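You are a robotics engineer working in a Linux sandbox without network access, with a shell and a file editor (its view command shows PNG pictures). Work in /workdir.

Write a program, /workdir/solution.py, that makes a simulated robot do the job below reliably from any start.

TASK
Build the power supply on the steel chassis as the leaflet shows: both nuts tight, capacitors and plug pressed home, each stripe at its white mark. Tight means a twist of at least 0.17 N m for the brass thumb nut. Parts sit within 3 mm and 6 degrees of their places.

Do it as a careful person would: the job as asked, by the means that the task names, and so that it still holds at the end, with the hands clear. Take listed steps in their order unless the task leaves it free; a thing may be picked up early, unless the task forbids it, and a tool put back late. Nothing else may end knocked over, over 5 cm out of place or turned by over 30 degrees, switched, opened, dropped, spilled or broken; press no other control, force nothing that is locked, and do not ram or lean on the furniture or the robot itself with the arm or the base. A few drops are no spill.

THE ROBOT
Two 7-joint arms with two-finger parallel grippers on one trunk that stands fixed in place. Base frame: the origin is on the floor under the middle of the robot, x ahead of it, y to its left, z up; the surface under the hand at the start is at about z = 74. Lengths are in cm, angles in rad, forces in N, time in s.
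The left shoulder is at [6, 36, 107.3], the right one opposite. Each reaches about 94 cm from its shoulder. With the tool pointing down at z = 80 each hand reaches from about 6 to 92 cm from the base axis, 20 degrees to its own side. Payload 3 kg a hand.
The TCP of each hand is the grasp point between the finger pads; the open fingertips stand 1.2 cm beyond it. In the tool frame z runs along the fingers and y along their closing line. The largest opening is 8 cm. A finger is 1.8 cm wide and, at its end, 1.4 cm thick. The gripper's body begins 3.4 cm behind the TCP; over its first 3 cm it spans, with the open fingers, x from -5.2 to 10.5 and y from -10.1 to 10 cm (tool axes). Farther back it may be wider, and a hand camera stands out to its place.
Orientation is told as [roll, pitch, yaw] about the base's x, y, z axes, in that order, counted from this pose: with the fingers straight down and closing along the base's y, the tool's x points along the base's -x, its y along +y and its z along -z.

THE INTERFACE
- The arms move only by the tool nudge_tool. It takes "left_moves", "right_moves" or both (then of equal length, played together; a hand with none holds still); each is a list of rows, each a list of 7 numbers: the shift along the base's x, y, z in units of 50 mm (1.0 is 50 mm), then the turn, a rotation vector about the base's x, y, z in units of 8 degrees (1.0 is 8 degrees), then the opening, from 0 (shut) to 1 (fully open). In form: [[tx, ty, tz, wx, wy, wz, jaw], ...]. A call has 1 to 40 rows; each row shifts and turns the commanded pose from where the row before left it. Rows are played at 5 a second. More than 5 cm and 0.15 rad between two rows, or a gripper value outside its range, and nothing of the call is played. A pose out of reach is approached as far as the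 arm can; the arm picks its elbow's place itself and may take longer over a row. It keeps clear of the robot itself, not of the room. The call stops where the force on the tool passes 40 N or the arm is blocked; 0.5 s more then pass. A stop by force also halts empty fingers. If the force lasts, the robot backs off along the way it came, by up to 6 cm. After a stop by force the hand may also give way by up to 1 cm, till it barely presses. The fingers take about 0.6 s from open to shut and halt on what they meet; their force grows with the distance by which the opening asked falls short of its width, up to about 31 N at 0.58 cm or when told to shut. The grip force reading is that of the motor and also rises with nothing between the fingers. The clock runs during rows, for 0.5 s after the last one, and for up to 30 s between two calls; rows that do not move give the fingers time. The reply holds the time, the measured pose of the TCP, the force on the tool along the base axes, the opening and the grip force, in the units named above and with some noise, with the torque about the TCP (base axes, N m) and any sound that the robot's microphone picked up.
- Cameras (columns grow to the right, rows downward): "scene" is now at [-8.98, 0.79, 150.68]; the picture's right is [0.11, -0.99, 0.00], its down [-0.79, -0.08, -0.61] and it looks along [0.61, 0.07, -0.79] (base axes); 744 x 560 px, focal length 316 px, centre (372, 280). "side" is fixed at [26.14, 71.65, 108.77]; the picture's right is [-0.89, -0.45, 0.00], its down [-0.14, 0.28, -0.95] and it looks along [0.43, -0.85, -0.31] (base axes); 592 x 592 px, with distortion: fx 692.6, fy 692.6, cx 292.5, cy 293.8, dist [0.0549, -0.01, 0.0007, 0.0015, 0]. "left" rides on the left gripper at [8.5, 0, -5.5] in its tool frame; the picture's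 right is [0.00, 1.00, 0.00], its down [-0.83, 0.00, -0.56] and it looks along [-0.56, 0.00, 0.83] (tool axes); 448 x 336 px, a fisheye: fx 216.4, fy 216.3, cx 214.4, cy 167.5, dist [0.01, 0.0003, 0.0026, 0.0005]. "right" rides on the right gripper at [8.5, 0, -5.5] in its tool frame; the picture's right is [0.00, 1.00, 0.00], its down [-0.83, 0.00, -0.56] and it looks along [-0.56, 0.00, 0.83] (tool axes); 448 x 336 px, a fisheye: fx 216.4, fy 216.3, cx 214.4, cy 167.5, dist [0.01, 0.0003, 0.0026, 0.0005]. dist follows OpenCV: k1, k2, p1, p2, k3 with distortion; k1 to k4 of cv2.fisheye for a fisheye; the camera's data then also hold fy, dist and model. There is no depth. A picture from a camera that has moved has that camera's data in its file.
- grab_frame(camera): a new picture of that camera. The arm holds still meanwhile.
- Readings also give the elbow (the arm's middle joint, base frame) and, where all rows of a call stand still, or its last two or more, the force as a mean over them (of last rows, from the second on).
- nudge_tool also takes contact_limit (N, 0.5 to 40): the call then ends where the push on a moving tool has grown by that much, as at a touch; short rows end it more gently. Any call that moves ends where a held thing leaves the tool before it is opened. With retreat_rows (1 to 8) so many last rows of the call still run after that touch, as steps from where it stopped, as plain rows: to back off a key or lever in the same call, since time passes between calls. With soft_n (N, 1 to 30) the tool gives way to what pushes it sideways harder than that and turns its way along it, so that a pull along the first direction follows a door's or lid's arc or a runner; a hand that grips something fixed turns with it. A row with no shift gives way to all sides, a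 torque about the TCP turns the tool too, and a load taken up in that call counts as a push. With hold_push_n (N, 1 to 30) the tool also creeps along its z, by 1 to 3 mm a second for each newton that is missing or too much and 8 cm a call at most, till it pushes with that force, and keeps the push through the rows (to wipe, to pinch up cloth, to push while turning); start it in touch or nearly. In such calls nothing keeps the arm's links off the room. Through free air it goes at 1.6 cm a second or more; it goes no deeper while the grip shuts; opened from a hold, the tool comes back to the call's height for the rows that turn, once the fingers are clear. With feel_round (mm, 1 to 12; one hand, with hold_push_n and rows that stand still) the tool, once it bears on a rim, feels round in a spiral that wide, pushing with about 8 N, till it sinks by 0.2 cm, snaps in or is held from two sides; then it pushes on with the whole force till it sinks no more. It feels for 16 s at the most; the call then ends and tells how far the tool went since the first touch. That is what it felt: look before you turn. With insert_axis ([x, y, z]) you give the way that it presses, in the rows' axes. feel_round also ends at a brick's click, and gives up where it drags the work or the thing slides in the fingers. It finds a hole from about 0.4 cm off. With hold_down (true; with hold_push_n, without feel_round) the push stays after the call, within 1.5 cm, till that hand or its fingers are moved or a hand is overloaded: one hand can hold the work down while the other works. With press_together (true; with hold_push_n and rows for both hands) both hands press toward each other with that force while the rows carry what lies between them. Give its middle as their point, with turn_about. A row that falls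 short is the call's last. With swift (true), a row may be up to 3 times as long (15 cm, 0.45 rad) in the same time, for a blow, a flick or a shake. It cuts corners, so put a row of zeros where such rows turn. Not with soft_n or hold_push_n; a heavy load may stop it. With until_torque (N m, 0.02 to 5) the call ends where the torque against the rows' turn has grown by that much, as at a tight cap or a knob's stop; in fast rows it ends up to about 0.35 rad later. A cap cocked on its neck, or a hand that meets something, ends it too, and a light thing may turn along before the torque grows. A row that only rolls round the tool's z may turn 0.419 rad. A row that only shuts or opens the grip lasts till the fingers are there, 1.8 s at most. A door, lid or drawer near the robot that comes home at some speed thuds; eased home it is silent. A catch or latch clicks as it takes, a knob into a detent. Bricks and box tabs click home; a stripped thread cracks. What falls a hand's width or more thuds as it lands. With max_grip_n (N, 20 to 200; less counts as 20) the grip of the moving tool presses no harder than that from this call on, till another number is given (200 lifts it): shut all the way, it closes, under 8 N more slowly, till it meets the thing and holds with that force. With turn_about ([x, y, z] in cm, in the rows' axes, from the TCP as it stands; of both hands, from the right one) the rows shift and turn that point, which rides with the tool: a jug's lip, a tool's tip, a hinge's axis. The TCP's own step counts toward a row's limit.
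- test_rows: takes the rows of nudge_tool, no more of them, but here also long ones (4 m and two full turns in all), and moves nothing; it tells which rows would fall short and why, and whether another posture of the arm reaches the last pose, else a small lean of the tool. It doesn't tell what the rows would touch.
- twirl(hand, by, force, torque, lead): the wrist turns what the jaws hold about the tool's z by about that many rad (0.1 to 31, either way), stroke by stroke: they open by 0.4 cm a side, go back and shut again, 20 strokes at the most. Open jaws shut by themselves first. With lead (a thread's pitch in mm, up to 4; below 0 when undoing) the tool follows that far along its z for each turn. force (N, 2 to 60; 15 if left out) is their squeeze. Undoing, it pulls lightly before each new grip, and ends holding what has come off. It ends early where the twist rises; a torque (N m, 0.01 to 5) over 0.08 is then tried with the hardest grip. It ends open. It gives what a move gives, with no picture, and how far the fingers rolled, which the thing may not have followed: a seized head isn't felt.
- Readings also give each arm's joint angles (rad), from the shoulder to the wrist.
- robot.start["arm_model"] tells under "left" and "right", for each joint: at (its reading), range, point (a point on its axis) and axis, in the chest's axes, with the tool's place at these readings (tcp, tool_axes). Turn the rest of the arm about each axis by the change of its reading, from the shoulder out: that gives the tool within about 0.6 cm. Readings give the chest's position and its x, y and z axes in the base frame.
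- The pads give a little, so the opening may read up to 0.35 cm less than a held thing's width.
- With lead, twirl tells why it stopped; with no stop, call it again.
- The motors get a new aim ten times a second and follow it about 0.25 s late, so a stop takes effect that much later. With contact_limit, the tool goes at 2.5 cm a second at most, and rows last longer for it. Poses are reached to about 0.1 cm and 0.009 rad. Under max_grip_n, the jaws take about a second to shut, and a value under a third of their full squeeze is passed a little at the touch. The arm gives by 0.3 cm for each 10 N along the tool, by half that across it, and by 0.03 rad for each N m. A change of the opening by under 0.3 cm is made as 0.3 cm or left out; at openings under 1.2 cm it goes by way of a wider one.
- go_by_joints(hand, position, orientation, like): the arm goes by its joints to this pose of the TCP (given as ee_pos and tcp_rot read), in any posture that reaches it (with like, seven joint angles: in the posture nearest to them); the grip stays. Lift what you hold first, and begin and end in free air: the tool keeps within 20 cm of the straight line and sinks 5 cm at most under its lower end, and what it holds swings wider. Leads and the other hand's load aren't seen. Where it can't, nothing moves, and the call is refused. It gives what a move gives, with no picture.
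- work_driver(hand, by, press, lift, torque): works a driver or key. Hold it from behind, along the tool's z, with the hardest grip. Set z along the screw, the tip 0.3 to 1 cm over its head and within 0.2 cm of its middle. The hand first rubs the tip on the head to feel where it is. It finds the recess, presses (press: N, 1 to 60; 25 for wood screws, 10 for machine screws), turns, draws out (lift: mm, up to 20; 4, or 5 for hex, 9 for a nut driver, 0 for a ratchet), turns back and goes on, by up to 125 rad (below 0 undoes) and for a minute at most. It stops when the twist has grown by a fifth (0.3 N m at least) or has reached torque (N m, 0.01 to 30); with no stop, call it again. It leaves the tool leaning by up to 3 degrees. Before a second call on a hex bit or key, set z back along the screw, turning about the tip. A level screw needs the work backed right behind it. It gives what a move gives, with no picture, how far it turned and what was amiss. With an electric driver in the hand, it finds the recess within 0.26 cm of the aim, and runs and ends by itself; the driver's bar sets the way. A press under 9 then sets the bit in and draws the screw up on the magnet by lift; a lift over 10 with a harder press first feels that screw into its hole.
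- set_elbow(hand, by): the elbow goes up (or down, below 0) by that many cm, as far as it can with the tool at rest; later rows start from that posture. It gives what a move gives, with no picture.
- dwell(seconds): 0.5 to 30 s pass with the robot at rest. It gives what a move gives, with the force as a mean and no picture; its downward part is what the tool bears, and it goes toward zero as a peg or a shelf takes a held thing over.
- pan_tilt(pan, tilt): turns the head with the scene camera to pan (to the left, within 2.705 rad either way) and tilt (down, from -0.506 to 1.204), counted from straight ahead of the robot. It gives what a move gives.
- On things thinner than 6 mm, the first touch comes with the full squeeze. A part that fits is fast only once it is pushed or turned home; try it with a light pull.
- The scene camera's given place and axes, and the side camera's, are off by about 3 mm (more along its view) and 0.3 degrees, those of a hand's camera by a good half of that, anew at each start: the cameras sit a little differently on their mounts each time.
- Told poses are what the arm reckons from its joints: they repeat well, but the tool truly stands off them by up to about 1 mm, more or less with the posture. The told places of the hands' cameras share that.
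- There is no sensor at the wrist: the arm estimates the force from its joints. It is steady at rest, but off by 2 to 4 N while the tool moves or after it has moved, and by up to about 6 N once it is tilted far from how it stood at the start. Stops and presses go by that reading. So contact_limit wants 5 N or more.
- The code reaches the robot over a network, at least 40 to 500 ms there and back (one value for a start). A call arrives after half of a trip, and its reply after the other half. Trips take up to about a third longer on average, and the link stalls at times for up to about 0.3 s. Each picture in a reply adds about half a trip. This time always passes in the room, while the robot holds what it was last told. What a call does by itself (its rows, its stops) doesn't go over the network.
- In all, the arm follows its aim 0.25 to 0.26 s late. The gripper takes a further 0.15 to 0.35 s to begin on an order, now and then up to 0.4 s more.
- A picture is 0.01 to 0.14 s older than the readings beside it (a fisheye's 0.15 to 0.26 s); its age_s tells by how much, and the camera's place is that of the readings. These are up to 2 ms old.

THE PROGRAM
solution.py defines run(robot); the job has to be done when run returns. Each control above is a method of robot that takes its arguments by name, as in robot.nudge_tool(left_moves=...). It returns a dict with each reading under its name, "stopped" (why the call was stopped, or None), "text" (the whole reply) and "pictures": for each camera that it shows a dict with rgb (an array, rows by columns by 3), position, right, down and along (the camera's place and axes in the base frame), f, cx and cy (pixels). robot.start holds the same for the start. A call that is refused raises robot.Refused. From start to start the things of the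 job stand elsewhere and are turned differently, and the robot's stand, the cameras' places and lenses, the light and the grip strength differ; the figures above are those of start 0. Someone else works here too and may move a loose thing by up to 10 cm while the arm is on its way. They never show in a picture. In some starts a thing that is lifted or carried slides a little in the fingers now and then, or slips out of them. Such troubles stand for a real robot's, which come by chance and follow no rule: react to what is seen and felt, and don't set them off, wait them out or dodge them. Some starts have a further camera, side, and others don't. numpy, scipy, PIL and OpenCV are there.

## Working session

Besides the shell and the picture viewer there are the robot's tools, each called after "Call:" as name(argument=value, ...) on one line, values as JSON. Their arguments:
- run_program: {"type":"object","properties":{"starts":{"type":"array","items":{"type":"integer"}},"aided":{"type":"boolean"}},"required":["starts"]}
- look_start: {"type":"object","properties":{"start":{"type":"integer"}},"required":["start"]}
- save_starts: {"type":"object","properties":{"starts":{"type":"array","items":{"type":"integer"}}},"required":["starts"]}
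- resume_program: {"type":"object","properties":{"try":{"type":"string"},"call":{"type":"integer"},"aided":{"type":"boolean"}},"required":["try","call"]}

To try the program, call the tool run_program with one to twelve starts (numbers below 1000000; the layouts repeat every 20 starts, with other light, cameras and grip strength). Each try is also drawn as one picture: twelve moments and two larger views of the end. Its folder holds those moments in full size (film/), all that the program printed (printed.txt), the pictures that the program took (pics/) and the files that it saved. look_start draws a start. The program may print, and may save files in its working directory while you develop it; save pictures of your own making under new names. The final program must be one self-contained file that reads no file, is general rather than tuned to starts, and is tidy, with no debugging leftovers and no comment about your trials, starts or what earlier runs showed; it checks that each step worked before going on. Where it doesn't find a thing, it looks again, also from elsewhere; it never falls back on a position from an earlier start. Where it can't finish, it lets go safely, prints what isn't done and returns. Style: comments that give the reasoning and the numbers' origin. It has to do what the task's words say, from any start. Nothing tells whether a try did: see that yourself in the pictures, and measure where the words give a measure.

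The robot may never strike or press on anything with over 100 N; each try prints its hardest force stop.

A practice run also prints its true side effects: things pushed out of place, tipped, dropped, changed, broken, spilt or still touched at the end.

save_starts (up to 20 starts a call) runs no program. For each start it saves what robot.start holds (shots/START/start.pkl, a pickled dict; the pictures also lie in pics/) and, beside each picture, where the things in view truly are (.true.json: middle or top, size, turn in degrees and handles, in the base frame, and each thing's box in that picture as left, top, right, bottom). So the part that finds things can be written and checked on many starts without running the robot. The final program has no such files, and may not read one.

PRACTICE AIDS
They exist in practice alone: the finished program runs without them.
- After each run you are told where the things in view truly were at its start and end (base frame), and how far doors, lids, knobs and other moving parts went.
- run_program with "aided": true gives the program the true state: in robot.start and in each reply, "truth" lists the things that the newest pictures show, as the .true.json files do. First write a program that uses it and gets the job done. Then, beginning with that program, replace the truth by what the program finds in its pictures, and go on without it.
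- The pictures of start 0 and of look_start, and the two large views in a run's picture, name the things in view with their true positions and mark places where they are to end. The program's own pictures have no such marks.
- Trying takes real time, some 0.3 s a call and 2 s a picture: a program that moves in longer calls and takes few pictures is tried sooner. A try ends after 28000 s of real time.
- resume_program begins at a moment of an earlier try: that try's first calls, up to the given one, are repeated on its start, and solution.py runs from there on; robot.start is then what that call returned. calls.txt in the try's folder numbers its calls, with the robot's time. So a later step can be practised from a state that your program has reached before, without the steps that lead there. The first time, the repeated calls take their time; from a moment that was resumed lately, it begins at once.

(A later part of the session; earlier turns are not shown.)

```bash
cd /workdir && cat src/30_vision.py src/40_arm.py
```

```text
# ---------------------------------------------------------------------------- pictures

def cast(solids, pose, camera, rays):
    """Which face each ray (3 x n, camera axes) meets, 0 for none, and at what distance."""
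    seen_from = (inv(pose) @ camera).astype(np.float32)
    eye, rays = seen_from[:3, 3], seen_from[:3, :3] @ rays
    rays[rays == 0] = 1e-9
    face = np.zeros(rays.shape[1], np.int16)
    depth = np.full(rays.shape[1], 1e4, np.float32)
    paints = list(dict.fromkeys(solid.paint for solid in solids))
    for solid in solids:
        middle, half = (solid.low + solid.high) / 2 - eye, (solid.high - solid.low) / 2
        tangent = middle @ middle - half @ half     # only rays through its bounding ball count
        some = np.flatnonzero(middle @ rays > (np.sqrt(tangent) if tangent > 0 else -1e4))
        way = rays[:, some]
        centre, reach = middle[:, None] / way, np.abs(half[:, None] / way)
        enter, leave = centre - reach, centre + reach
        if solid.round:
            flat = way[0] ** 2 + way[1] ** 2
            nearest = (middle[0] * way[0] + middle[1] * way[1]) / flat
            chord = half[0] ** 2 * flat - (middle[0] * way[1] - middle[1] * way[0]) ** 2
            chord = np.sign(chord) * np.sqrt(np.abs(chord)) / flat
            enter[:2], leave[:2] = nearest - chord, nearest + chord
        first = enter.max(0)
        hit = (first > 0) & (first < leave.min(0)) & (first < depth[some])
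        side = enter[:, hit].argmax(0) if solid.faceted else 0
        face[some[hit]] = 1 + 3 * paints.index(solid.paint) + side
        depth[some[hit]] = first[hit]
    return face, depth


class Lens(namedtuple("Lens", "fx fy cx cy dist width height")):
    """A hand camera's fisheye, after OpenCV's model."""

    def stretch(self, angle):
        return 1 + sum(k * angle ** (2 * i + 2) for i, k in enumerate(self.dist))

    def rays(self, u, v):
        x, y = (np.ravel(u) - self.cx) / self.fx, (np.ravel(v) - self.cy) / self.fy
        angle = radius = np.hypot(x, y) + 1e-9
        for _ in range(3):
            angle = radius / self.stretch(angle)
        side = np.sin(angle) / radius
        return np.array([x * side, y * side, np.cos(angle)], np.float32)

    def pixels(self, points):
        x, y, z = np.moveaxis(points, -1, 0)
        radius = np.hypot(x, y) + 1e-9
        angle = np.arctan2(radius, z)
        scale = angle * self.stretch(angle) / radius
        return np.stack([self.cx + self.fx * scale * x, self.cy + self.fy * scale * y], -1)

    @lru_cache(maxsize=4)
    def all_rays(self):
        return self.rays(*np.meshgrid(np.arange(self.width), np.arange(self.height)))


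def told_camera(picture):
    pose = shift(*picture["position"])
    axes = np.array([picture["right"], picture["down"], picture["along"]]).T
    pose[:3, :3] = Rotation.from_matrix(axes).as_matrix()
    return pose


def blurred(image, sigma):
    return cv2.GaussianBlur(image, (0, 0), sigma)


def spread_out(image, radius):
    """The greatest value within so many pixels."""
    ball = cv2.getStructuringElement(cv2.MORPH_ELLIPSE, (2 * round(radius) + 1,) * 2)
    return cv2.dilate(image.astype(np.float32), ball)


# Red and blue over green, after a white balance on the fingers, as measured on the kit.
TINTS = {"grey": (1.0, 1.0), "mat": (0.84, 1.03), "green": (0.57, 0.71), "blue": (0.8, 1.5),
         "orange": (1.94, 0.43), "brass": (1.25, 0.45), "wood": (1.32, 0.66)}


class View:
    """A hand camera's picture and its pose. clear tells which pixels are to be looked at; scenery,
    by numbers below 0, which faces of known things they show; alike, where those have the colour
    of the thing looked for."""

    def __init__(self, picture, side, tool, mount, opening):
        self.rgb = picture["rgb"].astype(np.float32)
        height, width = self.rgb.shape[:2]
        self.lens = Lens(picture["f"], picture["fy"], picture["cx"], picture["cy"],
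                         tuple(picture["dist"]), width, height)
        self.side, self.tool, self.camera = side, tool, tool @ mount
        # The lens's circle ends about 60 degrees off its axis.
        self.clear = self.lens.all_rays()[2].reshape(height, width) > np.cos(57 * DEG)
        self.scenery, self.alike = np.zeros((height, width), np.int16), np.zeros((height, width), bool)
        self.hide(palm_solids() + finger_solids(opening), tool)
        self.colours = self.sort_colours(self.outline(finger_solids(opening), tool))

    def sort_colours(self, fingers):
        """A mask for each colour's name, and the log of the brightness over the picture's median."""
        smooth = np.log(blurred(self.rgb, 0.8) + 3)
        smooth -= np.median(smooth[fingers], 0)
        red, light, blue = np.moveaxis(smooth - np.median(smooth[self.clear][:, 1]), -1, 0)
        misses = [np.hypot(red - light - np.log(r), blue - light - np.log(b)) for r, b in TINTS.values()]
        nearest = np.argmin(misses, 0)
        masks = {name: nearest == i for i, name in enumerate(TINTS)}
        # Rubber has about 0.45 of the median brightness; under 0.3 a faint tint is only grain.
        masks["dark"] = masks["grey"] & (light < np.log(0.66)) | masks["mat"] & (light < np.log(0.3))
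        masks["grey"] &= ~masks["dark"]
        return {"light": light, **masks}

    def faces_and_depth(self, solids, pose):
        return [image.reshape(self.clear.shape) for image in cast(solids, pose, self.camera, self.lens.all_rays())]

    def outline(self, solids, pose):
        return self.faces_and_depth(solids, pose)[0] > 0

    def hide(self, solids, pose):
        self.clear = self.clear & (spread_out(self.outline(solids, pose), 2) == 0)

    def within(self, mask):
        """A copy of this view that shows only these pixels."""
        part = copy(self)
        part.clear = self.clear & mask
        return part

    def pixels(self, points):
        return self.lens.pixels(apply(inv(self.camera), points))

    def on_level(self, u, v, z):
        """Where the rays of these pixels cross the height z."""
        rays = (self.camera[:3, :3] @ self.lens.rays(u, v)).T
        reach = (z - self.camera[2, 3]) / np.minimum(rays[:, 2], -1e-3)
        return self.camera[:3, 3] + reach[:, None] * rays


def slopes(image):
    return [cv2.Sobel(image, cv2.CV_32F, dx, 1 - dx, ksize=1, scale=0.5) for dx in (1, 0)]


def dot(a, b):
    return np.einsum("...c,...c->...", a, b)


class Patch:
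    """The part of a view around one thing, shrunk by a whole factor, to compare drawings with."""

    # Four rays a pixel, each in a row and a column of its own: edges move in quarter pixels.
    SAMPLES = np.array([[-1, -3], [3, -1], [1, 3], [-3, 1]]) / 8

    def __init__(self, view, solids, pose, shrink):
        self.view, self.shrink = view, shrink
        frame = list(product(*np.linspace(*bounds(solids), 4).T))
        frame = view.pixels(apply(pose, frame))
        size = view.lens.width, view.lens.height
        left, top = np.clip(frame.min(0) - 9 * shrink, 0, size).astype(int)
        right, bottom = np.clip(frame.max(0) + 9 * shrink, 0, size).astype(int)
        self.size = rows, columns = (bottom - top) // shrink, (right - left) // shrink
        self.usable = min(self.size) > 12
        if not self.usable:
            return
        cut = np.s_[top:top + rows * shrink, left:left + columns * shrink]
        rgb, clear = (cv2.resize(image[cut].astype(np.float32), (columns, rows),
                                 interpolation=cv2.INTER_AREA) for image in (view.rgb, view.clear))
        self.rgb = blurred(rgb, 0.7)
        self.clear = (blurred(clear, 0.7) > 0.95).astype(np.float32)
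        self.blur = np.hypot(0.7, 0.7 / shrink)     # ours, and about the lens's own
        u, v = np.meshgrid(left + (np.arange(columns) + 0.5) * shrink - 0.5,
                           top + (np.arange(rows) + 0.5) * shrink - 0.5)
        self.rays = np.hstack([view.lens.rays(u + du * shrink, v + dv * shrink)
                               for du, dv in self.SAMPLES])
        self.scenery = view.scenery[v.astype(int), u.astype(int)]

    def shares(self, solids, pose):
        """How much of each pixel each face takes, and the distance of the nearest surface."""
        face, depth = cast(solids, pose, self.view.camera, self.rays)
        face = face.reshape(4, *self.size)
        face = np.where(face > 0, face, self.scenery)
        shares = {k: blurred((face == k).sum(0, dtype=np.uint8) * np.float32(0.25), self.blur)
                  for k in np.unique(face)}
        depth = depth.reshape(4, *self.size).min(0)
        return shares, np.where(depth < 1e3, depth, cv2.erode(depth, np.ones((7, 7), np.uint8)))

    def colours(self, shares):
        """Each face's colour as this picture has it: one by least squares, then its shading."""
        table = np.array([share.ravel() for share in shares.values()])
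        seen = table * self.clear.ravel()
        rgb = self.rgb.reshape(-1, 3)
        mean = rgb.mean(0)
        steady = 0.2 * np.eye(len(table), dtype=np.float32)
        plain = mean + np.linalg.solve(seen @ table.T + steady, seen @ (rgb - mean))
        rest = (rgb - table.T @ plain).reshape(self.rgb.shape)
        colours = {}
        for (k, share), colour in zip(shares.items(), plain):
            pure = np.square(np.square(share)) * self.clear
            if pure.sum() > 12:
                weight = cv2.blur(pure, (11, 11))[..., None] + 0.02
                colour = colour + cv2.blur(rest * pure[..., None], (11, 11)) / weight
            colours[k] = colour
        return colours

    def drawing(self, shares):
        """The faces in their colours, and those slopes of that which would move with the thing."""
        thing, scenery = np.zeros((2, *self.rgb.shape), np.float32)
        uncovered = np.full(self.size, 1e-4, np.float32)
        for k, colour in self.colours(shares).items():
            if k > 0:
                thing += shares[k][..., None] * colour
            else:
                scenery += shares[k][..., None] * colour
                uncovered += shares[k]
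        behind = scenery / uncovered[..., None]
        return thing + scenery, [own + rim[..., None] * behind for own, rim in zip(slopes(thing), slopes(uncovered))]

    def equations(self, solids, pose, pivot):
        """Normal equations for the shift, and the turn about pivot, that fit the drawing better."""
        shares, depth = self.shares(solids, pose)
        drawing, (across, down) = self.drawing(shares)
        miss = self.rgb - drawing
        edge = dot(across, across) + dot(down, down)
        # Faint and strong edges count alike, down to the grain of about 3 grey levels a pixel;
        # an edge that misses by over half a pixel counts less. The factor 4 makes ten pixels
        # of outline one reading that is good to 0.3 pixels.
        weight = self.clear / 4 / (blurred(edge, 1.5) + 9 + 4 * blurred(dot(miss, miss), 1.5))
        use = (depth < 1e3) & (edge > 2) & (weight > 0)
        rays = self.rays.reshape(3, 4, *self.size)[:, 0, use].T
        points = rays * depth[use][:, None].astype(float)
        lens, axes = self.view.lens, self.view.camera[:3, :3]
        here = lens.pixels(points)
        flow = np.stack([lens.pixels(points + 0.01 * axis) - here for axis in axes], -1)
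        flow /= 0.01 * self.shrink
        lever = apply(self.view.camera, points) - pivot
        flow = np.concatenate([flow, np.cross(lever[:, None], flow)], -1)
        change = -(across[use][..., None] * flow[:, :1] + down[use][..., None] * flow[:, 1:])
        # What another colour of a face would explain as well says nothing about the pose.
        table = np.array([share[use] for share in shares.values()])
        normal = (table * weight[use]) @ table.T
        normal += np.diag([(share * share * weight)[~use].sum() + 1e-4 for share in shares.values()])
        taken = np.linalg.solve(normal, (table * weight[use]) @ change.reshape(-1, 18))
        weighted = (change - (table.T @ taken).reshape(-1, 3, 6)) * weight[use][:, None, None]
        weighted = weighted.reshape(-1, 6)
        return weighted.T @ change.reshape(-1, 6), weighted.T @ miss[use].ravel()

    def agreement(self, solids, pose):
        """How many edge pixels the drawing explains, and how many there are on and by the thing."""
        shares, depth = self.shares(solids, pose)
        real = slopes(self.rgb)
        edge = sum(dot(s, s) for s in real)
        miss = sum(dot(a - b, a - b) for a, b in zip(real, slopes(self.drawing(shares)[0])))
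        grain = 5 * np.quantile(edge, 0.2)      # a fifth of any patch is plain
        edge, miss = np.maximum(edge - grain, 0), np.maximum(miss - grain, 0)
        weight = self.clear * (depth < 1e3) / (blurred(np.maximum(edge, miss), 1.5) + 40)
        return np.array([((edge - miss) * weight).sum(), (edge * weight).sum()]) * self.shrink


Fit = namedtuple("Fit", "pose gain share information")


def fit(solids, guess, views, spread, frame=None, shrinks=(2, 1), rounds=6):
    """Move a drawing of the solids from the guess until it lies on the pictures.

    spread says how far the guess may be off along and about the axes of frame (by default the
    base's axes at the thing's origin). Gives the pose, how many of the edges it explains, their
    share of all, and the inverse covariance of the six steps.
    """
    frame = shift(*guess[:3, 3]) if frame is None else frame
    prior = np.diag(1 / np.maximum(spread, 1e-5) ** 2)
    steps, pose, information, patches = np.zeros(6), guess, np.zeros((6, 6)), []
    for shrink in shrinks:
        patches = [p for p in (Patch(view, solids, pose, shrink) for view in views) if p.usable]
        for _ in range(rounds if patches else 0):
            axes = np.zeros((6, 6))
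            axes[:3, :3] = frame[:3, :3]
            axes[3:, 3:] = frame[:3, :3] @ np.c_[turn(0, *steps[4:])[:3, :2], [0, 0, 1]]
            parts = [p.equations(solids, pose, apply(frame, steps[:3])) for p in patches]
            information = axes.T @ sum(part[0] for part in parts) @ axes
            pull = axes.T @ sum(part[1] for part in parts) - prior @ steps
            # The fitted shading takes up part of a miss, so the plain step falls short.
            step = 1.2 * np.linalg.solve(information + prior, pull)
            steps += step
            pose = frame @ shift(*steps[:3]) @ turn(*steps[3:]) @ inv(frame) @ guess
            if step @ information @ step < 0.1:
                break
    gain, edges = sum((p.agreement(solids, pose) for p in patches), np.array([0.0, 10.0]))
    return Fit(pose, gain, gain / edges, information)


# ---------------------------------------------------------------------------- the arms

EMPTY = 0.1     # jaws that are shut on nothing read less than this
TABLE = 74.0    # about; each hand measures it in its own reckoning when its camera is calibrated


def attitude(yaw, lean=0.0, roll=0.0):
    """The tool turned about the vertical and leaning about its closing line."""
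    return turn(z=yaw) @ turn(x=roll) @ turn(y=lean) @ DOWN


class Chain:
    """An arm's joints, to foresee how it will stand at a pose."""

    def __init__(self, start, side):
        model = start["arm_model"][side]
        chest = raised(shift(*start["chest position"]), -TABLE)
        chest[:3, :3] = np.transpose(start["chest axes"])
        self.rest, self.limits = np.array(model["at"]), np.array(model["range"])
        self.points = apply(chest, model["point"])
        self.axes = model["axis"] @ chest[:3, :3].T
        tool = shift(*model["tcp"])
        tool[:3, :3] = Rotation.from_matrix(np.transpose(model["tool_axes"])).as_matrix()
        self.tool = chest @ tool

    def forward(self, joints):
        """The tool's pose, and a point on each joint with its axis."""
        turns = Rotation.from_rotvec(self.axes * (joints - self.rest)[:, None]).as_matrix()
        moved, points, axes = np.eye(4), [], []
        for point, axis, rotation in zip(self.points, self.axes, turns):
            points.append(apply(moved, point))
            axes.append(moved[:3, :3] @ axis)
            moved[:3, :3] = moved[:3, :3] @ rotation
            moved[:3, 3] = points[-1] - moved[:3, :3] @ point
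        return moved @ self.tool, np.array(points), np.array(axes)

    def follow(self, joints, poses):
        """The joints after passing through the poses with the least motion, or None."""
        scale = np.array([0.03] * 3 + [1] * 3)      # a radian counts as much as a link's length
        for pose in [*poses, *poses[-1:] * 4]:
            tool, points, axes = self.forward(joints)
            miss = scale * difference(pose, tool)
            effect = scale * np.hstack([np.cross(axes, tool[:3, 3] - points), axes])
            joints = joints + effect @ np.linalg.solve(effect.T @ effect + 1e-3 * np.eye(6), miss)
        return joints if norm(miss) < 0.01 else None

    def middle_yaw(self, pose):
        """The tool's yaw at this place that has the last joint in the middle of its range."""
        def bearing(tool):
            x, y, _ = tool[:3, 3] - self.points[0]
            return np.arctan2(y, x)
        slack = (self.limits[6].mean() - self.rest[6]) * np.sign(self.axes[6, 2])
        return wrap(heading(self.tool, 1) - np.pi / 2) + bearing(pose) - bearing(self.tool) + slack

    def coordinates(self, pose):
        """Place, yaw, lean and roll; the yaw is counted so that it never passes the wrist's stop."""
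        yaw, roll, lean = Rotation.from_matrix((pose @ DOWN)[:3, :3]).as_euler("ZXY")
        middle = self.middle_yaw(pose)
        return np.r_[pose[:3, 3], middle + wrap(yaw - middle), lean, roll]

    def line(self, start, end, stride, swing=0.13):
        """Poses from start to end, at most stride cm and swing rad apart."""
        start, end = self.coordinates(start), self.coordinates(end)
        count = max(norm((end - start)[:3]) / stride, norm((end - start)[3:]) / swing, 1)
        return [placed(attitude(*step[3:]), step[:3])
                for step in np.linspace(start, end, int(np.ceil(count)) + 1)[1:]]


class Setback(Exception):
    """A step went wrong in a way that a new look and another try may mend."""


class Hand:
    """One arm with its gripper and camera."""

    ROW_UNITS = np.array([5] * 3 + [8 * DEG] * 3)

    def __init__(self, robot, side):
        self.robot, self.side, self.table = robot, side, TABLE
        self.chain = Chain(robot.start, side)
        self.part = self.held = self.source = None     # its load, in the tool's axes, and from where
        self.read(robot.start)
        self.jaw = FULL_OPENING
        self.mount = inv(raised(self.pose, TABLE)) @ told_camera(robot.start["pictures"][side])
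        self.parked = False
        self.elbow_sag = 0.0

    def read(self, reply):
        position, angles, self.force, self.moment, self.joints = (
            np.array(reply[f"{self.side}_{name}"])
            for name in ("ee_pos", "tcp_rot", "wrist_force", "moment", "joint angles"))
        self.pose = raised(shift(*position), -self.table) @ turn(*angles) @ DOWN
        self.opening = reply[f"{self.side}_width"]
        self.reply = reply
        if self.part:
            self.part.pose = self.pose @ self.held
        return reply["stopped"]

    def play(self, poses, **options):
        """Pass through the poses, a row for each. Gives why it stopped early, or None."""
        for first in range(0, len(poses), 40):
            way = [self.pose, *poses[first:first + 40]]
            rows = [[*(difference(b, a) / self.ROW_UNITS).round(5).tolist(), self.jaw / FULL_OPENING]
                    for a, b in zip(way, way[1:])]
            stopped = self.read(self.robot.nudge_tool(**{f"{self.side}_moves": rows}, **options))
            if self.part and self.opening < EMPTY:
                raise Setback(f"the {self.part.kind.name} slipped out")
            if stopped:
                return stopped
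        return None

    def move(self, *targets, stride=3.0, **options):
        """Go straight from target to target; a last row stands still, so that the arm is at rest."""
        poses = [self.pose]
        for target in targets:
            poses += self.chain.line(poses[-1], target, stride)
        return self.play(poses[1:] + poses[-1:], **options)

    def stand(self, rows=2, **options):
        return self.play([self.pose] * rows, **options)

    def set_jaws(self, opening, **options):
        self.jaw = float(np.clip(opening, 0, FULL_OPENING))
        self.stand(3, **options)

    def look(self):
        """A picture is up to 0.26 s older than the readings, so the arm has to rest first."""
        self.read(self.robot.dwell(seconds=0.5))
        picture = self.robot.grab_frame(camera=self.side)["pictures"][self.side]
        return View(picture, self.side, self.pose, self.mount, self.opening)

    def is_at(self, target):
        miss = difference(target, self.pose)
        return norm(miss[:3]) < 0.5 and norm(miss[3:]) < 0.06

    def approach(self, target):
        """A slow move near things, which has to arrive; it would stop at a touch."""
        for _ in range(2):
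            if not self.move(target, stride=0.45, contact_limit=10):
                break
        if not self.is_at(target):
            raise Setback(f"the {self.side} hand " + ("met something" if self.reply["stopped"] else "fell short"))

    def settle(self, target, within=0.035):
        """The joints stick and leave the tool up to 1 mm off: shift it sideways till it is there."""
        for _ in range(5):
            miss = difference(target, self.pose)[:2]
            if norm(miss) < within:
                break
            self.play([shift(*0.85 * miss, 0) @ self.pose])

    def lower(self, height, stride=0.15, limit=6):
        """Straight down till a touch. The force reading drifts on the way, so a stop counts only
        if a second one comes at the same place. Gives how far above the height it ends."""
        for _ in range(3):
            start = self.pose
            drop = start[2, 3] - height
            steps = np.linspace(0, -drop, int(abs(drop) / stride) + 2)[1:]
            stopped = self.play([raised(start, step) for step in steps], contact_limit=limit)
            if not stopped or start[2, 3] - self.pose[2, 3] < 0.1 or self.pose[2, 3] < height + 0.1:
                break
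        return self.pose[2, 3] - height

    def feel(self, width, push):
        """Press down and feel round, in a spiral so many mm wide, for the way in."""
        self.stand(5, hold_push_n=push, feel_round=width, insert_axis=[0, 0, -1])

    def raise_elbow(self):
        """Turns of the tool let the elbow sink to the side, where reach and clearance are unknown.
        Tells whether that had to be mended."""
        if abs(self.joints[2]) < max(0.35, self.elbow_sag + 0.15):
            return False
        self.read(self.robot.set_elbow(hand=self.side, by=30))
        self.elbow_sag = min(abs(self.joints[2]), 0.6)
        return True
```

```bash
cd /workdir && cat src/50_finding.py src/60_bench.py
```

```text
# ---------------------------------------------------------------------------- finding things
# Maps of the bench have a row for each x and a column for each y within the arms' reach.

CELL = 0.25
MAP_CORNER = np.array([15.0, -60.0])
MAP = MAP_CORNER + CELL * np.moveaxis(np.indices((340, 480)), 0, -1)


def cells(points):
    index = np.rint((points[..., :2] - MAP_CORNER) / CELL).astype(int)
    return tuple(np.clip(index[..., i], 0, MAP.shape[i] - 1) for i in (0, 1))


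def stamp(heights, solids, pose, corner=MAP_CORNER):
    """Raise a map to each solid's top wherever that solid covers it."""
    for solid in solids:
        points = apply(pose, corners(solid))
        outline = cv2.convexHull(np.rint((points[:, :2] - corner)[:, ::-1] / CELL * 16).astype(np.int32))
        covered = cv2.fillConvexPoly(np.zeros(heights.shape, np.uint8), outline, 1, shift=4) > 0
        heights[covered] = np.maximum(heights[covered], points[:, 2].max())
    return heights


def biggest_patch(mask):
    """The hull of the largest connected part of a mask."""
    outlines = cv2.findContours(mask.astype(np.uint8), cv2.RETR_EXTERNAL, cv2.CHAIN_APPROX_SIMPLE)[0]
    patch = np.zeros(mask.shape, np.uint8)
    if outlines:
        cv2.fillConvexPoly(patch, cv2.convexHull(max(outlines, key=cv2.contourArea)), 1)
    return patch > 0


def from_above(views, colour, z):
    """A map of how much of the colour the views show at the height z; near views count most."""
    total, weights = np.zeros((2, *MAP.shape[:2]), np.float32)
    coarse = cv2.resize(MAP, None, fx=0.25, fy=0.25, interpolation=cv2.INTER_AREA)
    coarse = np.dstack([coarse, np.full(coarse.shape[:2], z)])
    for view in views:
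        nearness = (30 / np.maximum(norm(coarse - view.camera[:3, 3], axis=-1), 30)) ** 4
        table = np.dstack([view.pixels(coarse), nearness]).astype(np.float32)
        u, v, nearness = cv2.split(cv2.resize(table, None, fx=4, fy=4))
        shown, clear = (cv2.remap(image.astype(np.float32), u, v, cv2.INTER_LINEAR)
                        for image in (view.colours[colour], view.clear))
        total += shown * clear * nearness
        weights += clear * nearness
    return total / (weights + 0.01)


def shown_share(view, kind, pose):
    """How much of the thing lies in the clear part of the view."""
    pixels = view.pixels(apply(pose, list(product(*np.linspace(*bounds(kind.marked), 4).T))))
    return cv2.remap(view.clear.astype(np.float32), pixels[None].astype(np.float32), None, 0).mean()


def best_views(views, kind, pose, count=3):
    """The views that show most pixels of the thing."""
    def size(view):
        return shown_share(view, kind, pose) / norm(view.camera[:3, 3] - apply(pose, kind.middle))
    return [view for view in sorted(views, key=size)[-count:] if shown_share(view, kind, pose) > 0.4]


def overlap(kind, pose, views):
    """How well the kind's colour fills its outline, and only that (0 to 1); and a better place."""
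    low, high = bounds(kind.marked)
    frame = apply(pose, list(product(*np.linspace(low - 0.5, high + 0.5, 3).T)))
    level = apply(pose, kind.middle)[2]
    both, either, pull = 0, 1, np.zeros(3)
    for view in views:
        pixels, last = view.pixels(frame), (view.lens.width - 1, view.lens.height - 1)
        window = np.rint(np.linspace(*np.clip([pixels.min(0), pixels.max(0)], 0, last), 40))
        u, v = np.meshgrid(*window.astype(int).T)
        face = cast(kind.solids, pose, view.camera, view.lens.rays(u, v))[0].reshape(u.shape)
        drawn = np.isin(face, kind.marked_faces) & view.clear[v, u]
        beside = (spread_out(drawn, 4) > 0) & ~view.alike[v, u]
        seen = view.colours[kind.colour][v, u] & view.clear[v, u] & (beside | (face > 0))
        both, either = both + (drawn & seen).sum(), either + (drawn | seen).sum()
        if seen.any():
            ends = [view.on_level(u[mask], v[mask], level).mean(0) for mask in (drawn, seen)]
            pull += (ends[1] - ends[0]) * (drawn | seen).sum()
    return both / either, shift(*pull / either) @ pose


Sighting = namedtuple("Sighting", "score kind pose overlap share")


def scored(kind, guess, views, spread, frame, **options):
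    """Fit the kind near the guess, and score it by colour and edges: 1 is as usual."""
    found = fit(kind.solids, guess, views, spread, frame, **options)
    filled = overlap(kind, found.pose, views)[0]
    return Sighting(filled * found.share / kind.usual_match, kind, found.pose, filled, found.share)


def best_of(sightings):
    return max(filter(None, sightings), key=lambda seen: seen.score, default=None)


def sighting(kind, guess, views, rise, **options):
    """The kind near the guess as it rests on something level, whose height is known to within rise."""
    swing = 0.3 if kind.period or 0.1 < tilt(guess) < 3 else 0
    frame = shift(*apply(guess, kind.middle))
    return scored(kind, guess, views, [0.5, 0.5, rise, 0, 0, swing], frame, **options)


def fit_print(kind, guess, view, rise=0.05, tip=0.0):
    """The chassis or the block: roughly by its colour and outline, then by its flat marks, which
    are sharper than any of its edges."""
    for _ in range(3):
        guess = overlap(kind, guess, [view])[1]
    guess = fit(kind.marked, guess, [view], [0.5, 0.5, 0, 0, 0, 0.1], shrinks=(4, 2)).pose
    face, *marks = board_print() if kind is CHASSIS else block_print()
    return fit(marks, guess, [view.within(view.outline([face], guess))],
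               [0.3, 0.3, rise, tip, tip, 0.02], rounds=10)


def identify(kind, guesses, views, rise=0.15):
    """The best sighting among guesses whose place is rough and whose heading is unknown."""
    views = best_views(views, kind, guesses[0])
    size = norm(np.subtract(*bounds(kind.solids)))
    ranked = []
    for guess in guesses:
        period = FULL_TURN if 0.1 < tilt(guess) < 3 else kind.period
        middle = shift(*apply(guess, kind.middle))
        # The outline of a long thing has already told its heading, but for a half turn.
        for yaw in np.arange(0, max(period - 0.01, 0.01), np.pi if size > 12 else np.pi / 8):
            pose = overlap(kind, middle @ turn(z=yaw) @ inv(middle) @ guess, views)[1]
            ranked.append(overlap(kind, pose, views))
    ranked.sort(key=lambda entry: -entry[0])
    distance = min((norm(view.camera[:3, 3] - guesses[0][:3, 3]) for view in views), default=30)
    shrink = int(np.clip(7 * size / distance, 1, 4))    # which leaves it about 30 pixels long
    best = best_of(sighting(kind, pose, views, rise, shrinks=(shrink,), rounds=5)
                   for filled, pose in ranked[:16] if filled > max(0.3, 0.85 * ranked[0][0]))
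    return best and sighting(kind, best.pose, views, rise, shrinks=(shrink, (shrink + 1) // 2))


def likely_places(kind, rests, views, allowed, count):
    """Where the kind's colour has its outline, seen from above: lists of guesses, one a rest."""
    reach = int(norm(np.subtract(*bounds(kind.marked))) / 2 / CELL) + 6
    layers = []
    for rest in rests:
        x, y, z = apply(rest, kind.middle)
        shown = from_above(views, kind.colour, z)
        period = np.pi if kind.period or tilt(rest) > 0.1 else 0.01
        poses = [turn(z=yaw) @ shift(-x, -y, 0) @ rest for yaw in np.arange(0, period, 2 / (reach - 6))]
        scores = []
        for pose in poses:
            outline = stamp(np.zeros((2 * reach + 1,) * 2), kind.marked, pose, -reach * CELL) > 0
            inside, beside = (cv2.filter2D(shown, -1, kernel.astype(np.float32))
                              for kernel in (outline, spread_out(outline, min(4, reach // 4)) - outline))
            scores.append(inside / (outline.sum() + beside))
        layers.append((poses, np.max(scores, 0), np.argmax(scores, 0)))
    best = np.max([score for _, score, _ in layers], 0).astype(np.float32)
    best *= allowed & (best == spread_out(best, 2 / CELL))
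    for _ in range(count):
        cell = np.unravel_index(best.argmax(), best.shape)
        if best[cell] < 0.2:
            return
        yield [shift(*MAP[cell], 0) @ poses[which[cell]] for poses, _, which in layers]
        best[norm(MAP - MAP[cell], axis=-1) < 2] = 0


LEAFLET_HALF_WIDTH, LEAFLET_SLOPE = 21.0, 26.5 / 19.3


def find_leaflet(views, allowed):
    """The middle of the leaflet's foot, a step up in brightness as long as the sheet is wide."""
    light, grey = (from_above(views, colour, 0.1) for colour in ("light", "grey"))
    step = np.clip((np.roll(light, -1, 0) - np.roll(light, 1, 0)) / 0.6, 0, 1) * np.roll(grey, -3, 0)
    step *= allowed
    reach = int(LEAFLET_HALF_WIDTH / CELL)
    best, foot = 0.2, None
    for yaw in np.arange(-20, 20.1, 0.5) * DEG:
        x, y, _ = apply(turn(z=yaw), np.outer(np.arange(-reach, reach + 1), [0, 1, 0])).T + reach
        line = np.zeros((2 * reach + 1,) * 2, np.float32)
        line[np.rint(x).astype(int), np.rint(y).astype(int)] = 1
        score = cv2.filter2D(step, -1, line / line.sum(), borderType=cv2.BORDER_CONSTANT)
        if score.max() > best:
            best = score.max()
            foot = shift(*MAP[np.unravel_index(score.argmax(), score.shape)], 0) @ turn(z=yaw)
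    return foot


# ---------------------------------------------------------------------------- the bench

class Thing:
    """One piece of the kit. Its pose is None while it is not known, its seat till it is fitted."""

    def __init__(self, kind):
        self.kind = kind
        self.pose = self.last_seen = self.seat = None

    def peg(self):
        """A loose disc up in the air lies on a peg of the peg board: that peg and its share of board."""
        on_peg = self.kind in (RUBBER_DISC, STEEL_DISC) and abs(self.pose[2, 3] - PEG_TOP) < 0.55
        return [rod("board", 5, (-PEG_TOP, -1)), rod("peg", 1.2, (-1, 0))] if on_peg else []


CONVINCING, SURE = 0.55, 0.7    # true sightings mostly score over 0.8, look-alikes under 0.5


class Bench:
    """Where everything is."""

    def __init__(self):
        # In the order of the search: what is found no longer misleads the search for the rest.
        self.things = [Thing(kind) for kind in (
            CHASSIS, TRANSFORMER, CAPACITOR, CAPACITOR, PLUG, RUBBER_DISC, RUBBER_DISC,
            STEEL_DISC, BLOCK, SINK, NUT, NUT, RECTIFIER)]
        self.chassis, self.block = (self.of_kind(kind)[0] for kind in (CHASSIS, BLOCK))
        self.fixtures = np.zeros(MAP.shape[:2], np.float32)
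        self.mat = np.ones(MAP.shape[:2], bool)

    def of_kind(self, kind):
        return [thing for thing in self.things if thing.kind is kind]

    def known(self, but=None):
        return [thing for thing in self.things if thing.pose is not None and thing is not but]

    def lost(self):
        return [thing for thing in self.things if thing.pose is None]

    def note(self, thing, pose):
        thing.pose, thing.last_seen = pose, thing.pose if pose is None else pose
        if thing is self.chassis and pose is not None:
            for part in self.things:
                if part.seat is not None:
                    part.pose = pose @ part.seat

    def map_surroundings(self, views):
        """Find the mat, and the two tall things by it: the leaflet and a blue bench supply."""
        self.mat = biggest_patch(cv2.blur(from_above(views, "mat", 0), (9, 9)) > 0.9)
        # The supply is 10 cm high and stands on a base; no part of the kit shows 50 cm2 of blue.
        supply = biggest_patch(cv2.blur(from_above(views, "blue", 1.5), (7, 7)) > 0.5)
        if supply.sum() * CELL ** 2 > 50:
            self.fixtures = 12 * spread_out(supply, 2)
        near_mat = spread_out(self.mat, 10 / CELL) > 0
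        foot = find_leaflet(views, near_mat & (MAP[..., 0] > MAP[self.mat][:, 0].min() + 15))
        if foot is None:
            raise Setback("the leaflet was not found")
        x, y = np.moveaxis((MAP - foot[:2, 3]) @ foot[:2, :2], -1, 0)
        sheet = np.clip(x * LEAFLET_SLOPE, 0, 27) * (abs(y) < LEAFLET_HALF_WIDTH + 0.7)
        self.fixtures = np.maximum(self.fixtures, sheet.astype(np.float32))
        return foot

    def search(self, views, things, fallen=False, least=SURE):
        """Look for lost things in these views; a fallen one may lie any way, on other things."""
        views = [copy(view) for view in views]
        allowed = (spread_out(self.mat, 12 / CELL) > 0) & (self.fixtures < 3)

        def take_out(thing):
            for view in views:
                view.hide(thing.kind.solids + thing.peg(), thing.pose)

        for thing in self.known():
            if thing not in (self.chassis, self.block):
                take_out(thing)
        for thing in things:
            kind, choices = thing.kind, [thing.kind.rests]
            if fallen:
                lying = [rest for rest in kind.rests if rest[2, 3] < 1 or tilt(rest) > 1] + kind.tumbles
                choices += [[raised(rest, z) for rest in lying] for z in (0, 1.5, 2.4)]
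            found = [identify(kind, guesses, views)
                     for rests in choices for guesses in likely_places(kind, rests, views, allowed, 6)]
            best = best_of(found)
            if best and best.score > least:
                self.note(thing, best.pose)
                stamp(self.fixtures, thing.peg(), at_height(thing.pose, PEG_TOP))
                take_out(thing)
            trace("search", thing, found)

    def heights(self, but=None):
        heights = self.fixtures.copy()
        for thing in self.known(but):
            stamp(heights, thing.kind.solids, thing.pose)
        return heights

    def grounded(self, thing):
        """The thing's pose, at just the height of what it rests on if it is near that."""
        if thing in (self.chassis, self.block):
            return raised(thing.pose, -thing.pose[2, 3])
        points = apply(thing.pose, thing.kind.points)
        foot = thing.pose[2, 3] if tilt(thing.pose) < 0.1 else points[:, 2].min()    # pins go in holes
        gaps = self.heights(but=thing)[cells(points)] - foot
        gap = gaps[abs(gaps).argmin()]
        return raised(thing.pose, gap if abs(gap) < 0.6 else 0)

    def staged(self, view, thing, pose):
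        """The view with the other things as its scenery, less the pixels where they hide this one."""
        own = view.faces_and_depth(thing.kind.solids, pose)[1]
        view, nearest = copy(view), np.full_like(own, 1e3)
        for number, other in enumerate(self.known(thing)):
            faces, depth = view.faces_and_depth(other.kind.solids, other.pose)
            view.scenery = np.where(depth < nearest, -faces - 100 * number, view.scenery)
            view.alike = np.where(depth < nearest, thing.kind.colour in other.kind.colours, view.alike)
            nearest = np.minimum(nearest, depth)
        return view.within(spread_out((nearest < own - 0.4) & (own < 1e3), 2) == 0)

    def accept(self, thing, pose, convincing):
        self.note(thing, pose if convincing else None)
        if not convincing:
            raise Setback(f"the {thing.kind.name} is not where it was")
        return pose

    def measure_base(self, base, view, **options):
        """Bring the pose of the chassis or the block up to date; what stands on it has moved along."""
        for _ in range(3):
            guess = at_height(base.pose, 0)
            found = fit_print(base.kind, guess, self.staged(view, base, guess), **options)
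            self.note(base, shift(*found.pose[:2, 3], 0) @ turn(z=heading(found.pose)))
            trace("base", base, found.pose, found.share, difference(found.pose, guess))
            if apart(found.pose, guess) < 0.3:
                break
        self.accept(base, base.pose, found.share > 0.4)
        return found

    def measure(self, part, views, guesses, rise=0.0, any_heading=False):
        """Bring the pose of a part up to date. If it is not there, it counts as lost."""
        kind, views = part.kind, [self.staged(view, part, guesses[0]) for view in views]
        found = best_of(sighting(kind, guess, views, rise) for guess in guesses)
        if any_heading or found.score < 0.8:
            turned = identify(kind, guesses, views, rise)
            found = best_of([found, turned and sighting(kind, turned.pose, views, rise)])
        pose = nearest_alike(kind, found.pose, guesses[0])
        trace("part", part, pose, found.overlap, found.score, difference(pose, guesses[0]))
        return self.accept(part, pose, found.score > CONVINCING)
```

```bash
cd /workdir && cat src/70_planning.py
```

```text
# ---------------------------------------------------------------------------- planning

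@lru_cache(maxsize=None)
def hand_points(shut, opened):
    """Points on the fingers from one opening to the other, and on the rest of the hand."""
    return cloud(finger_solids(shut) + finger_solids(opened), 0.65), cloud(body_solids(), 1.3)


class Room:
    """How high the bench is everywhere, with a margin. A hand that is clear of that is also
    clear all the way up, and all the way down to there."""

    def __init__(self, bench, but=None, margin=0.0):
        self.heights = bench.heights(but)
        # Off the mat lie the neighbours' leads and cardboard, up to 1.3 cm high.
        self.for_body = spread_out(np.maximum(self.heights, 1.3 * ~bench.mat), 3 + margin / CELL) + 0.25 + margin
        self.for_fingers = spread_out(self.heights, 1 + margin / CELL) + 0.12 + margin

    @staticmethod
    def depth(heights, points, poses):
        points = points @ poses[:, :3, :3].transpose(0, 2, 1) + poses[:, None, :3, 3]
        return (heights[cells(points)] - points[..., 2]).max(1)

    def lack(self, poses, shut, opened, load=None):
        """By how much the hand, with the points of its load, is too low at each of the poses."""
        poses = np.reshape(poses, (-1, 4, 4))
        fingers, body = hand_points(round(shut, 1), round(opened, 1))
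        fingers = fingers if load is None else np.vstack([fingers, load])
        return np.maximum(self.depth(self.for_fingers, fingers, poses),
                          self.depth(self.for_body, body, poses))

    def free_spots(self, mat, count):
        """The places on the mat that are farthest from everything, within easy reach."""
        free = cv2.distanceTransform((self.heights <= 0).astype(np.uint8), cv2.DIST_L2, 5) * CELL
        inland = cv2.distanceTransform(mat.astype(np.uint8), cv2.DIST_L2, 5) * CELL
        worth = np.minimum(free, 12) - 0.08 * norm(MAP - [48, -8], axis=-1) - 99 * (inland < 4)
        worth[free < 3.5] = -99
        for _ in range(count):
            cell = np.unravel_index(worth.argmax(), worth.shape)
            if worth[cell] > -50:
                yield shift(*MAP[cell], 0)
            worth[norm(MAP - MAP[cell], axis=-1) < 9] = -99


def holds(grips, pose, leans):
    """The ways to grip a part as it rests, with a level closing line: grip and tool pose."""
    for grip in grips:
        if grip.line:
            x, y, z = pose[:3, :3] @ grip.line
            yaws = np.arctan2(y, x) + np.array([-0.5, 0.5]) * np.pi if abs(z) < 0.3 else []
        elif abs(pose[2, 2]) > 0.99:
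            yaws = heading(pose) + np.arange(24) * FULL_TURN / 24
        else:
            yaws = heading(pose, 2) + np.array([0, np.pi])
        for yaw, lean in product(yaws, leans):
            yield grip, placed(attitude(yaw, lean * DEG), apply(pose, grip.point))


def bite(grip, held):
    """How far the gripped faces reach in under the pads; held is the part's pose in the tool's axes."""
    x, _, z = apply(held, list(product(*map(np.unique, np.linspace(grip.low, grip.high, 7).T)))).T
    return np.minimum(0.9 - abs(x), np.minimum(1.2 - z, z + 0.8)).max()


def squeezed(grip, held):
    """How a part lies once the jaws have shut: in their middle, and flat faces along the pads."""
    middle = apply(held, np.mean([grip.low, grip.high], 0))
    askew = wrap(heading(held), np.pi / 2) if grip.line and abs(held[2, 2]) > 0.99 else 0
    return shift(*middle * [1, 0, 1]) @ turn(z=-askew) @ shift(*-middle) @ held


def allowed_drop(kind):
    """The fingertips reach below a disc, so it slides down the last bit of its stud by itself."""
    return 0.7 if kind in (RUBBER_DISC, STEEL_DISC) else 0


def lean_and_roll(pose):
    return np.arctan2(pose[2, 0], -pose[2, 2]), np.arcsin(np.clip(pose[2, 1], -1, 1))


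def strain(hand, room, poses):
    """How awkward the arm stands at the poses, which it passes in turn; inf where it cannot."""
    chain, cost = hand.chain, 0.0
    joints, last = chain.rest, chain.tool
    for pose in poses:
        joints, last = chain.follow(joints, chain.line(last, pose, 8, 0.3)), pose
        if joints is None:
            return np.inf
        to_stop = np.minimum(joints - chain.limits[:, 0], chain.limits[:, 1] - joints)
        to_stop[3] = min(to_stop[3], joints[3] - 0.6)      # a straight elbow cannot feel or steer
        to_stop[4:] -= 0.15                                # the wrist's angles are less well foreseen
        wrist = chain.forward(joints)[1][5]
        shell = wrist + 7.5 * np.array([[0, 0, -1], [1, 0, 0], [0.7, 0, -0.7], [0, -0.7, -0.7]])
        if to_stop.min() < 0.07 or (room.for_body[cells(shell)] > shell[:, 2]).any():
            return np.inf
        cost += (0.2 / (to_stop + 0.03)).sum() + (norm((wrist - chain.points[0])[:2]) / 65) ** 4
    return cost


Move = namedtuple("Move", "cost hand grip gap pick goal")

UPRIGHT, LEANS = (0,), range(-35, 56, 5)     # farther, camera or socket would touch the table
RELEASE_GAP = 0.35


def carries(room, grips, pose, goals, leans, drop=0.0):
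    """Every grip by which a part can go from its pose to one of the goals, the best first.

    It may be let go by drop above the goal.
    """
    moves = []
    for grip, pick in holds(grips, pose, leans):
        lean, roll = lean_and_roll((goals @ inv(pose) @ pick).transpose(1, 2, 0))
        some = (abs(roll) < 0.3) & (-39 * DEG < lean) & (lean < 56 * DEG)
        if not some.any():
            continue
        # The fingers come down with a good gap to the part if that costs no height.
        lift, gap = min((max(room.lack(pick, grip.width, grip.width + 2 * gap)[0], 0) - 0.1 * gap, gap)
                        for gap in (0.8, 0.35))
        pick = raised(pick, lift + 0.1 * gap)
        enough = min(0.42, 0.5 * norm(np.subtract(grip.high, grip.low)))
        if bite(grip, inv(pick) @ pose) < enough:
            continue
        places = goals[some] @ inv(pose) @ pick
        lacks = room.lack(places, grip.width, grip.width + 2 * RELEASE_GAP)
        for goal, place, lack, end_lean in zip(goals[some], places, lacks, lean[some]):
            held = inv(raised(place, max(lack - drop, 0))) @ goal
            depth = bite(grip, held)
            if depth >= enough:
                cost = 3 * (0.9 - depth) + lift + max(lack - drop, 0) - gap + grip.makeshift
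                cost += abs(lean_and_roll(pick)[0]) + abs(end_lean)
                moves.append(Move(cost, None, grip, gap, pose @ inv(held), goal))
    return sorted(moves, key=lambda move: move.cost)


def best_move(hands, room, pose, moves):
    """The move and hand that do best when the arm's posture is counted in, or None."""
    def rough_cost(hand, move):
        """The wrist's turn and the reach, which are quick to tell."""
        ends = move.pick, move.goal @ inv(pose) @ move.pick
        twist = [hand.chain.coordinates(end)[3] - hand.chain.middle_yaw(end) for end in ends]
        reach = [norm(end[:2, 3] - hand.chain.points[0, :2]) for end in ends]
        return move.cost + 0.08 * np.square(twist).sum() + (max(reach) / 75) ** 4 + 0.5 * hand.parked

    best, ranked = None, sorted(product(hands, moves), key=lambda pair: rough_cost(*pair))
    for number, (hand, move) in enumerate(ranked[:60]):
        ends = move.pick, move.goal @ inv(pose) @ move.pick
        cost = rough_cost(hand, move) + strain(hand, room, ends)
        if cost < (best.cost if best else np.inf):
            best = move._replace(cost=cost, hand=hand)
        if best and number > 6:
            break
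    return best


# Where a part is to go: its pose on a base (None for the table), how far above that it first
# meets a stud or the holes, and how it gets from there into place.
Seat = namedtuple("Seat", "base pose entry way")


def ways_round(pose, period):
    return np.array([pose @ turn(z=yaw) for yaw in np.arange(0, FULL_TURN - 0.01, period or np.pi / 12)])


class Planner:
    """Chooses the next move that brings a part nearer to its seat on the chassis."""

    def __init__(self, bench, hands, part, seat):
        self.bench, self.hands, self.kind, self.seat = bench, hands, part.kind, seat
        self.room = Room(bench, but=part)

    def best(self, pose, seats, leans, makeshift=False):
        """The best move to any of the seats, each given with its poses; and that seat."""
        found, grips = [], [grip for grip in self.kind.grips if makeshift or not grip.makeshift]
        for seat, goals in seats:
            moves = carries(self.room, grips, pose, goals, leans, allowed_drop(self.kind))
            found.append((best_move(self.hands, self.room, pose, moves), seat))
        return min((pair for pair in found if pair[0]), key=lambda pair: pair[0].cost, default=None)

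    def on_table(self, rests, spots):
        return [(Seat(None, None, 0, "lay"), ways_round(spot, 0) @ rest)
                for spot in self.room.free_spots(self.bench.mat, spots) for rest in rests]

    def stands(self):
        """Where the part can stand upright; one with pins only in the block's holes."""
        if self.kind not in (CAPACITOR, PLUG):
            return self.on_table([np.eye(4)], 3)
        block = self.bench.block
        rests, period = ((PLUG_REST,), FULL_TURN) if self.kind is PLUG else (CAPACITOR_RESTS, 0)
        rests = [shift(0, y, BLOCK_TOP) for y in rests]
        return [(Seat(block, rest, 0.7, "stand"), ways_round(block.pose @ rest, period)) for rest in rests
                if self.room.heights[cells((block.pose @ rest)[:3, 3])] < BLOCK_TOP + 1]

    def forward(self, pose):
        """A move to the seat; for a part that is not upright, one that rights it by a quarter turn."""
        if tilt(pose) < 0.3:
            goals = ways_round(self.seat.base.pose @ self.seat.pose, self.kind.period)
            return self.best(pose, [(self.seat, goals)], UPRIGHT)
        if tilt(pose) < 1.8:
            return self.best(pose, self.stands(), LEANS)
        sides = [rest for rest in self.kind.rests + self.kind.tumbles if 1.3 < tilt(rest) < 1.8]
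        return self.best(pose, self.on_table(sides, 2), LEANS)

    def sideways(self, pose):
        """A move to a free spot, and a heading there, from which the part can go forward."""
        rest = min(self.kind.rests + self.kind.tumbles, key=lambda rest: norm(rest[2, :3] - pose[2, :3]))
        for seat, goals in self.on_table([rest], 4) if tilt(pose) > 0.3 else self.stands():
            onward = [(self.forward(goal), goal) for goal in goals[::2]]
            onward = sorted((plan[0].cost, number, goal) for number, (plan, goal) in enumerate(onward) if plan)
            for count in (3, len(onward)) if onward else ():
                goals = np.array([goal for *_, goal in onward[:count]])
                plan = self.best(pose, [(seat, goals)], LEANS[1::2], makeshift=True)
                if plan:
                    return plan
        return None

    def next_move(self, pose):
        return self.forward(pose) or self.sideways(pose)


def steps(chassis):
    """The leaflet's steps 2 to 9: what goes where on the chassis."""
    def on_stud(stud, z, way="thread"):
        return Seat(chassis, shift(*stud[:2], z), stud[2] - z, way)

    def on_board(y):
        return Seat(chassis, shift(0, y, BOARD_TOP), 0.7, "press")

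    return [(RUBBER_DISC, on_stud(LONG_STUD, PLATE_TOP)), (TRANSFORMER, on_stud(LONG_STUD, 1.9)),
            (RUBBER_DISC, on_stud(LONG_STUD, 4.9)), (STEEL_DISC, on_stud(LONG_STUD, 5.2)),
            (SINK, on_stud(SHORT_STUD, PLATE_TOP)), (RECTIFIER, on_stud(SHORT_STUD, 1.8)),
            # The low nut goes first: the palm that turns it sweeps over the long stud.
            (NUT, on_stud(SHORT_STUD, 2.7, "screw")), (NUT, on_stud(LONG_STUD, 5.5, "screw")),
            *((CAPACITOR, on_board(y)) for y in CAPACITOR_SEATS), (PLUG, on_board(PLUG_SEAT))]
```

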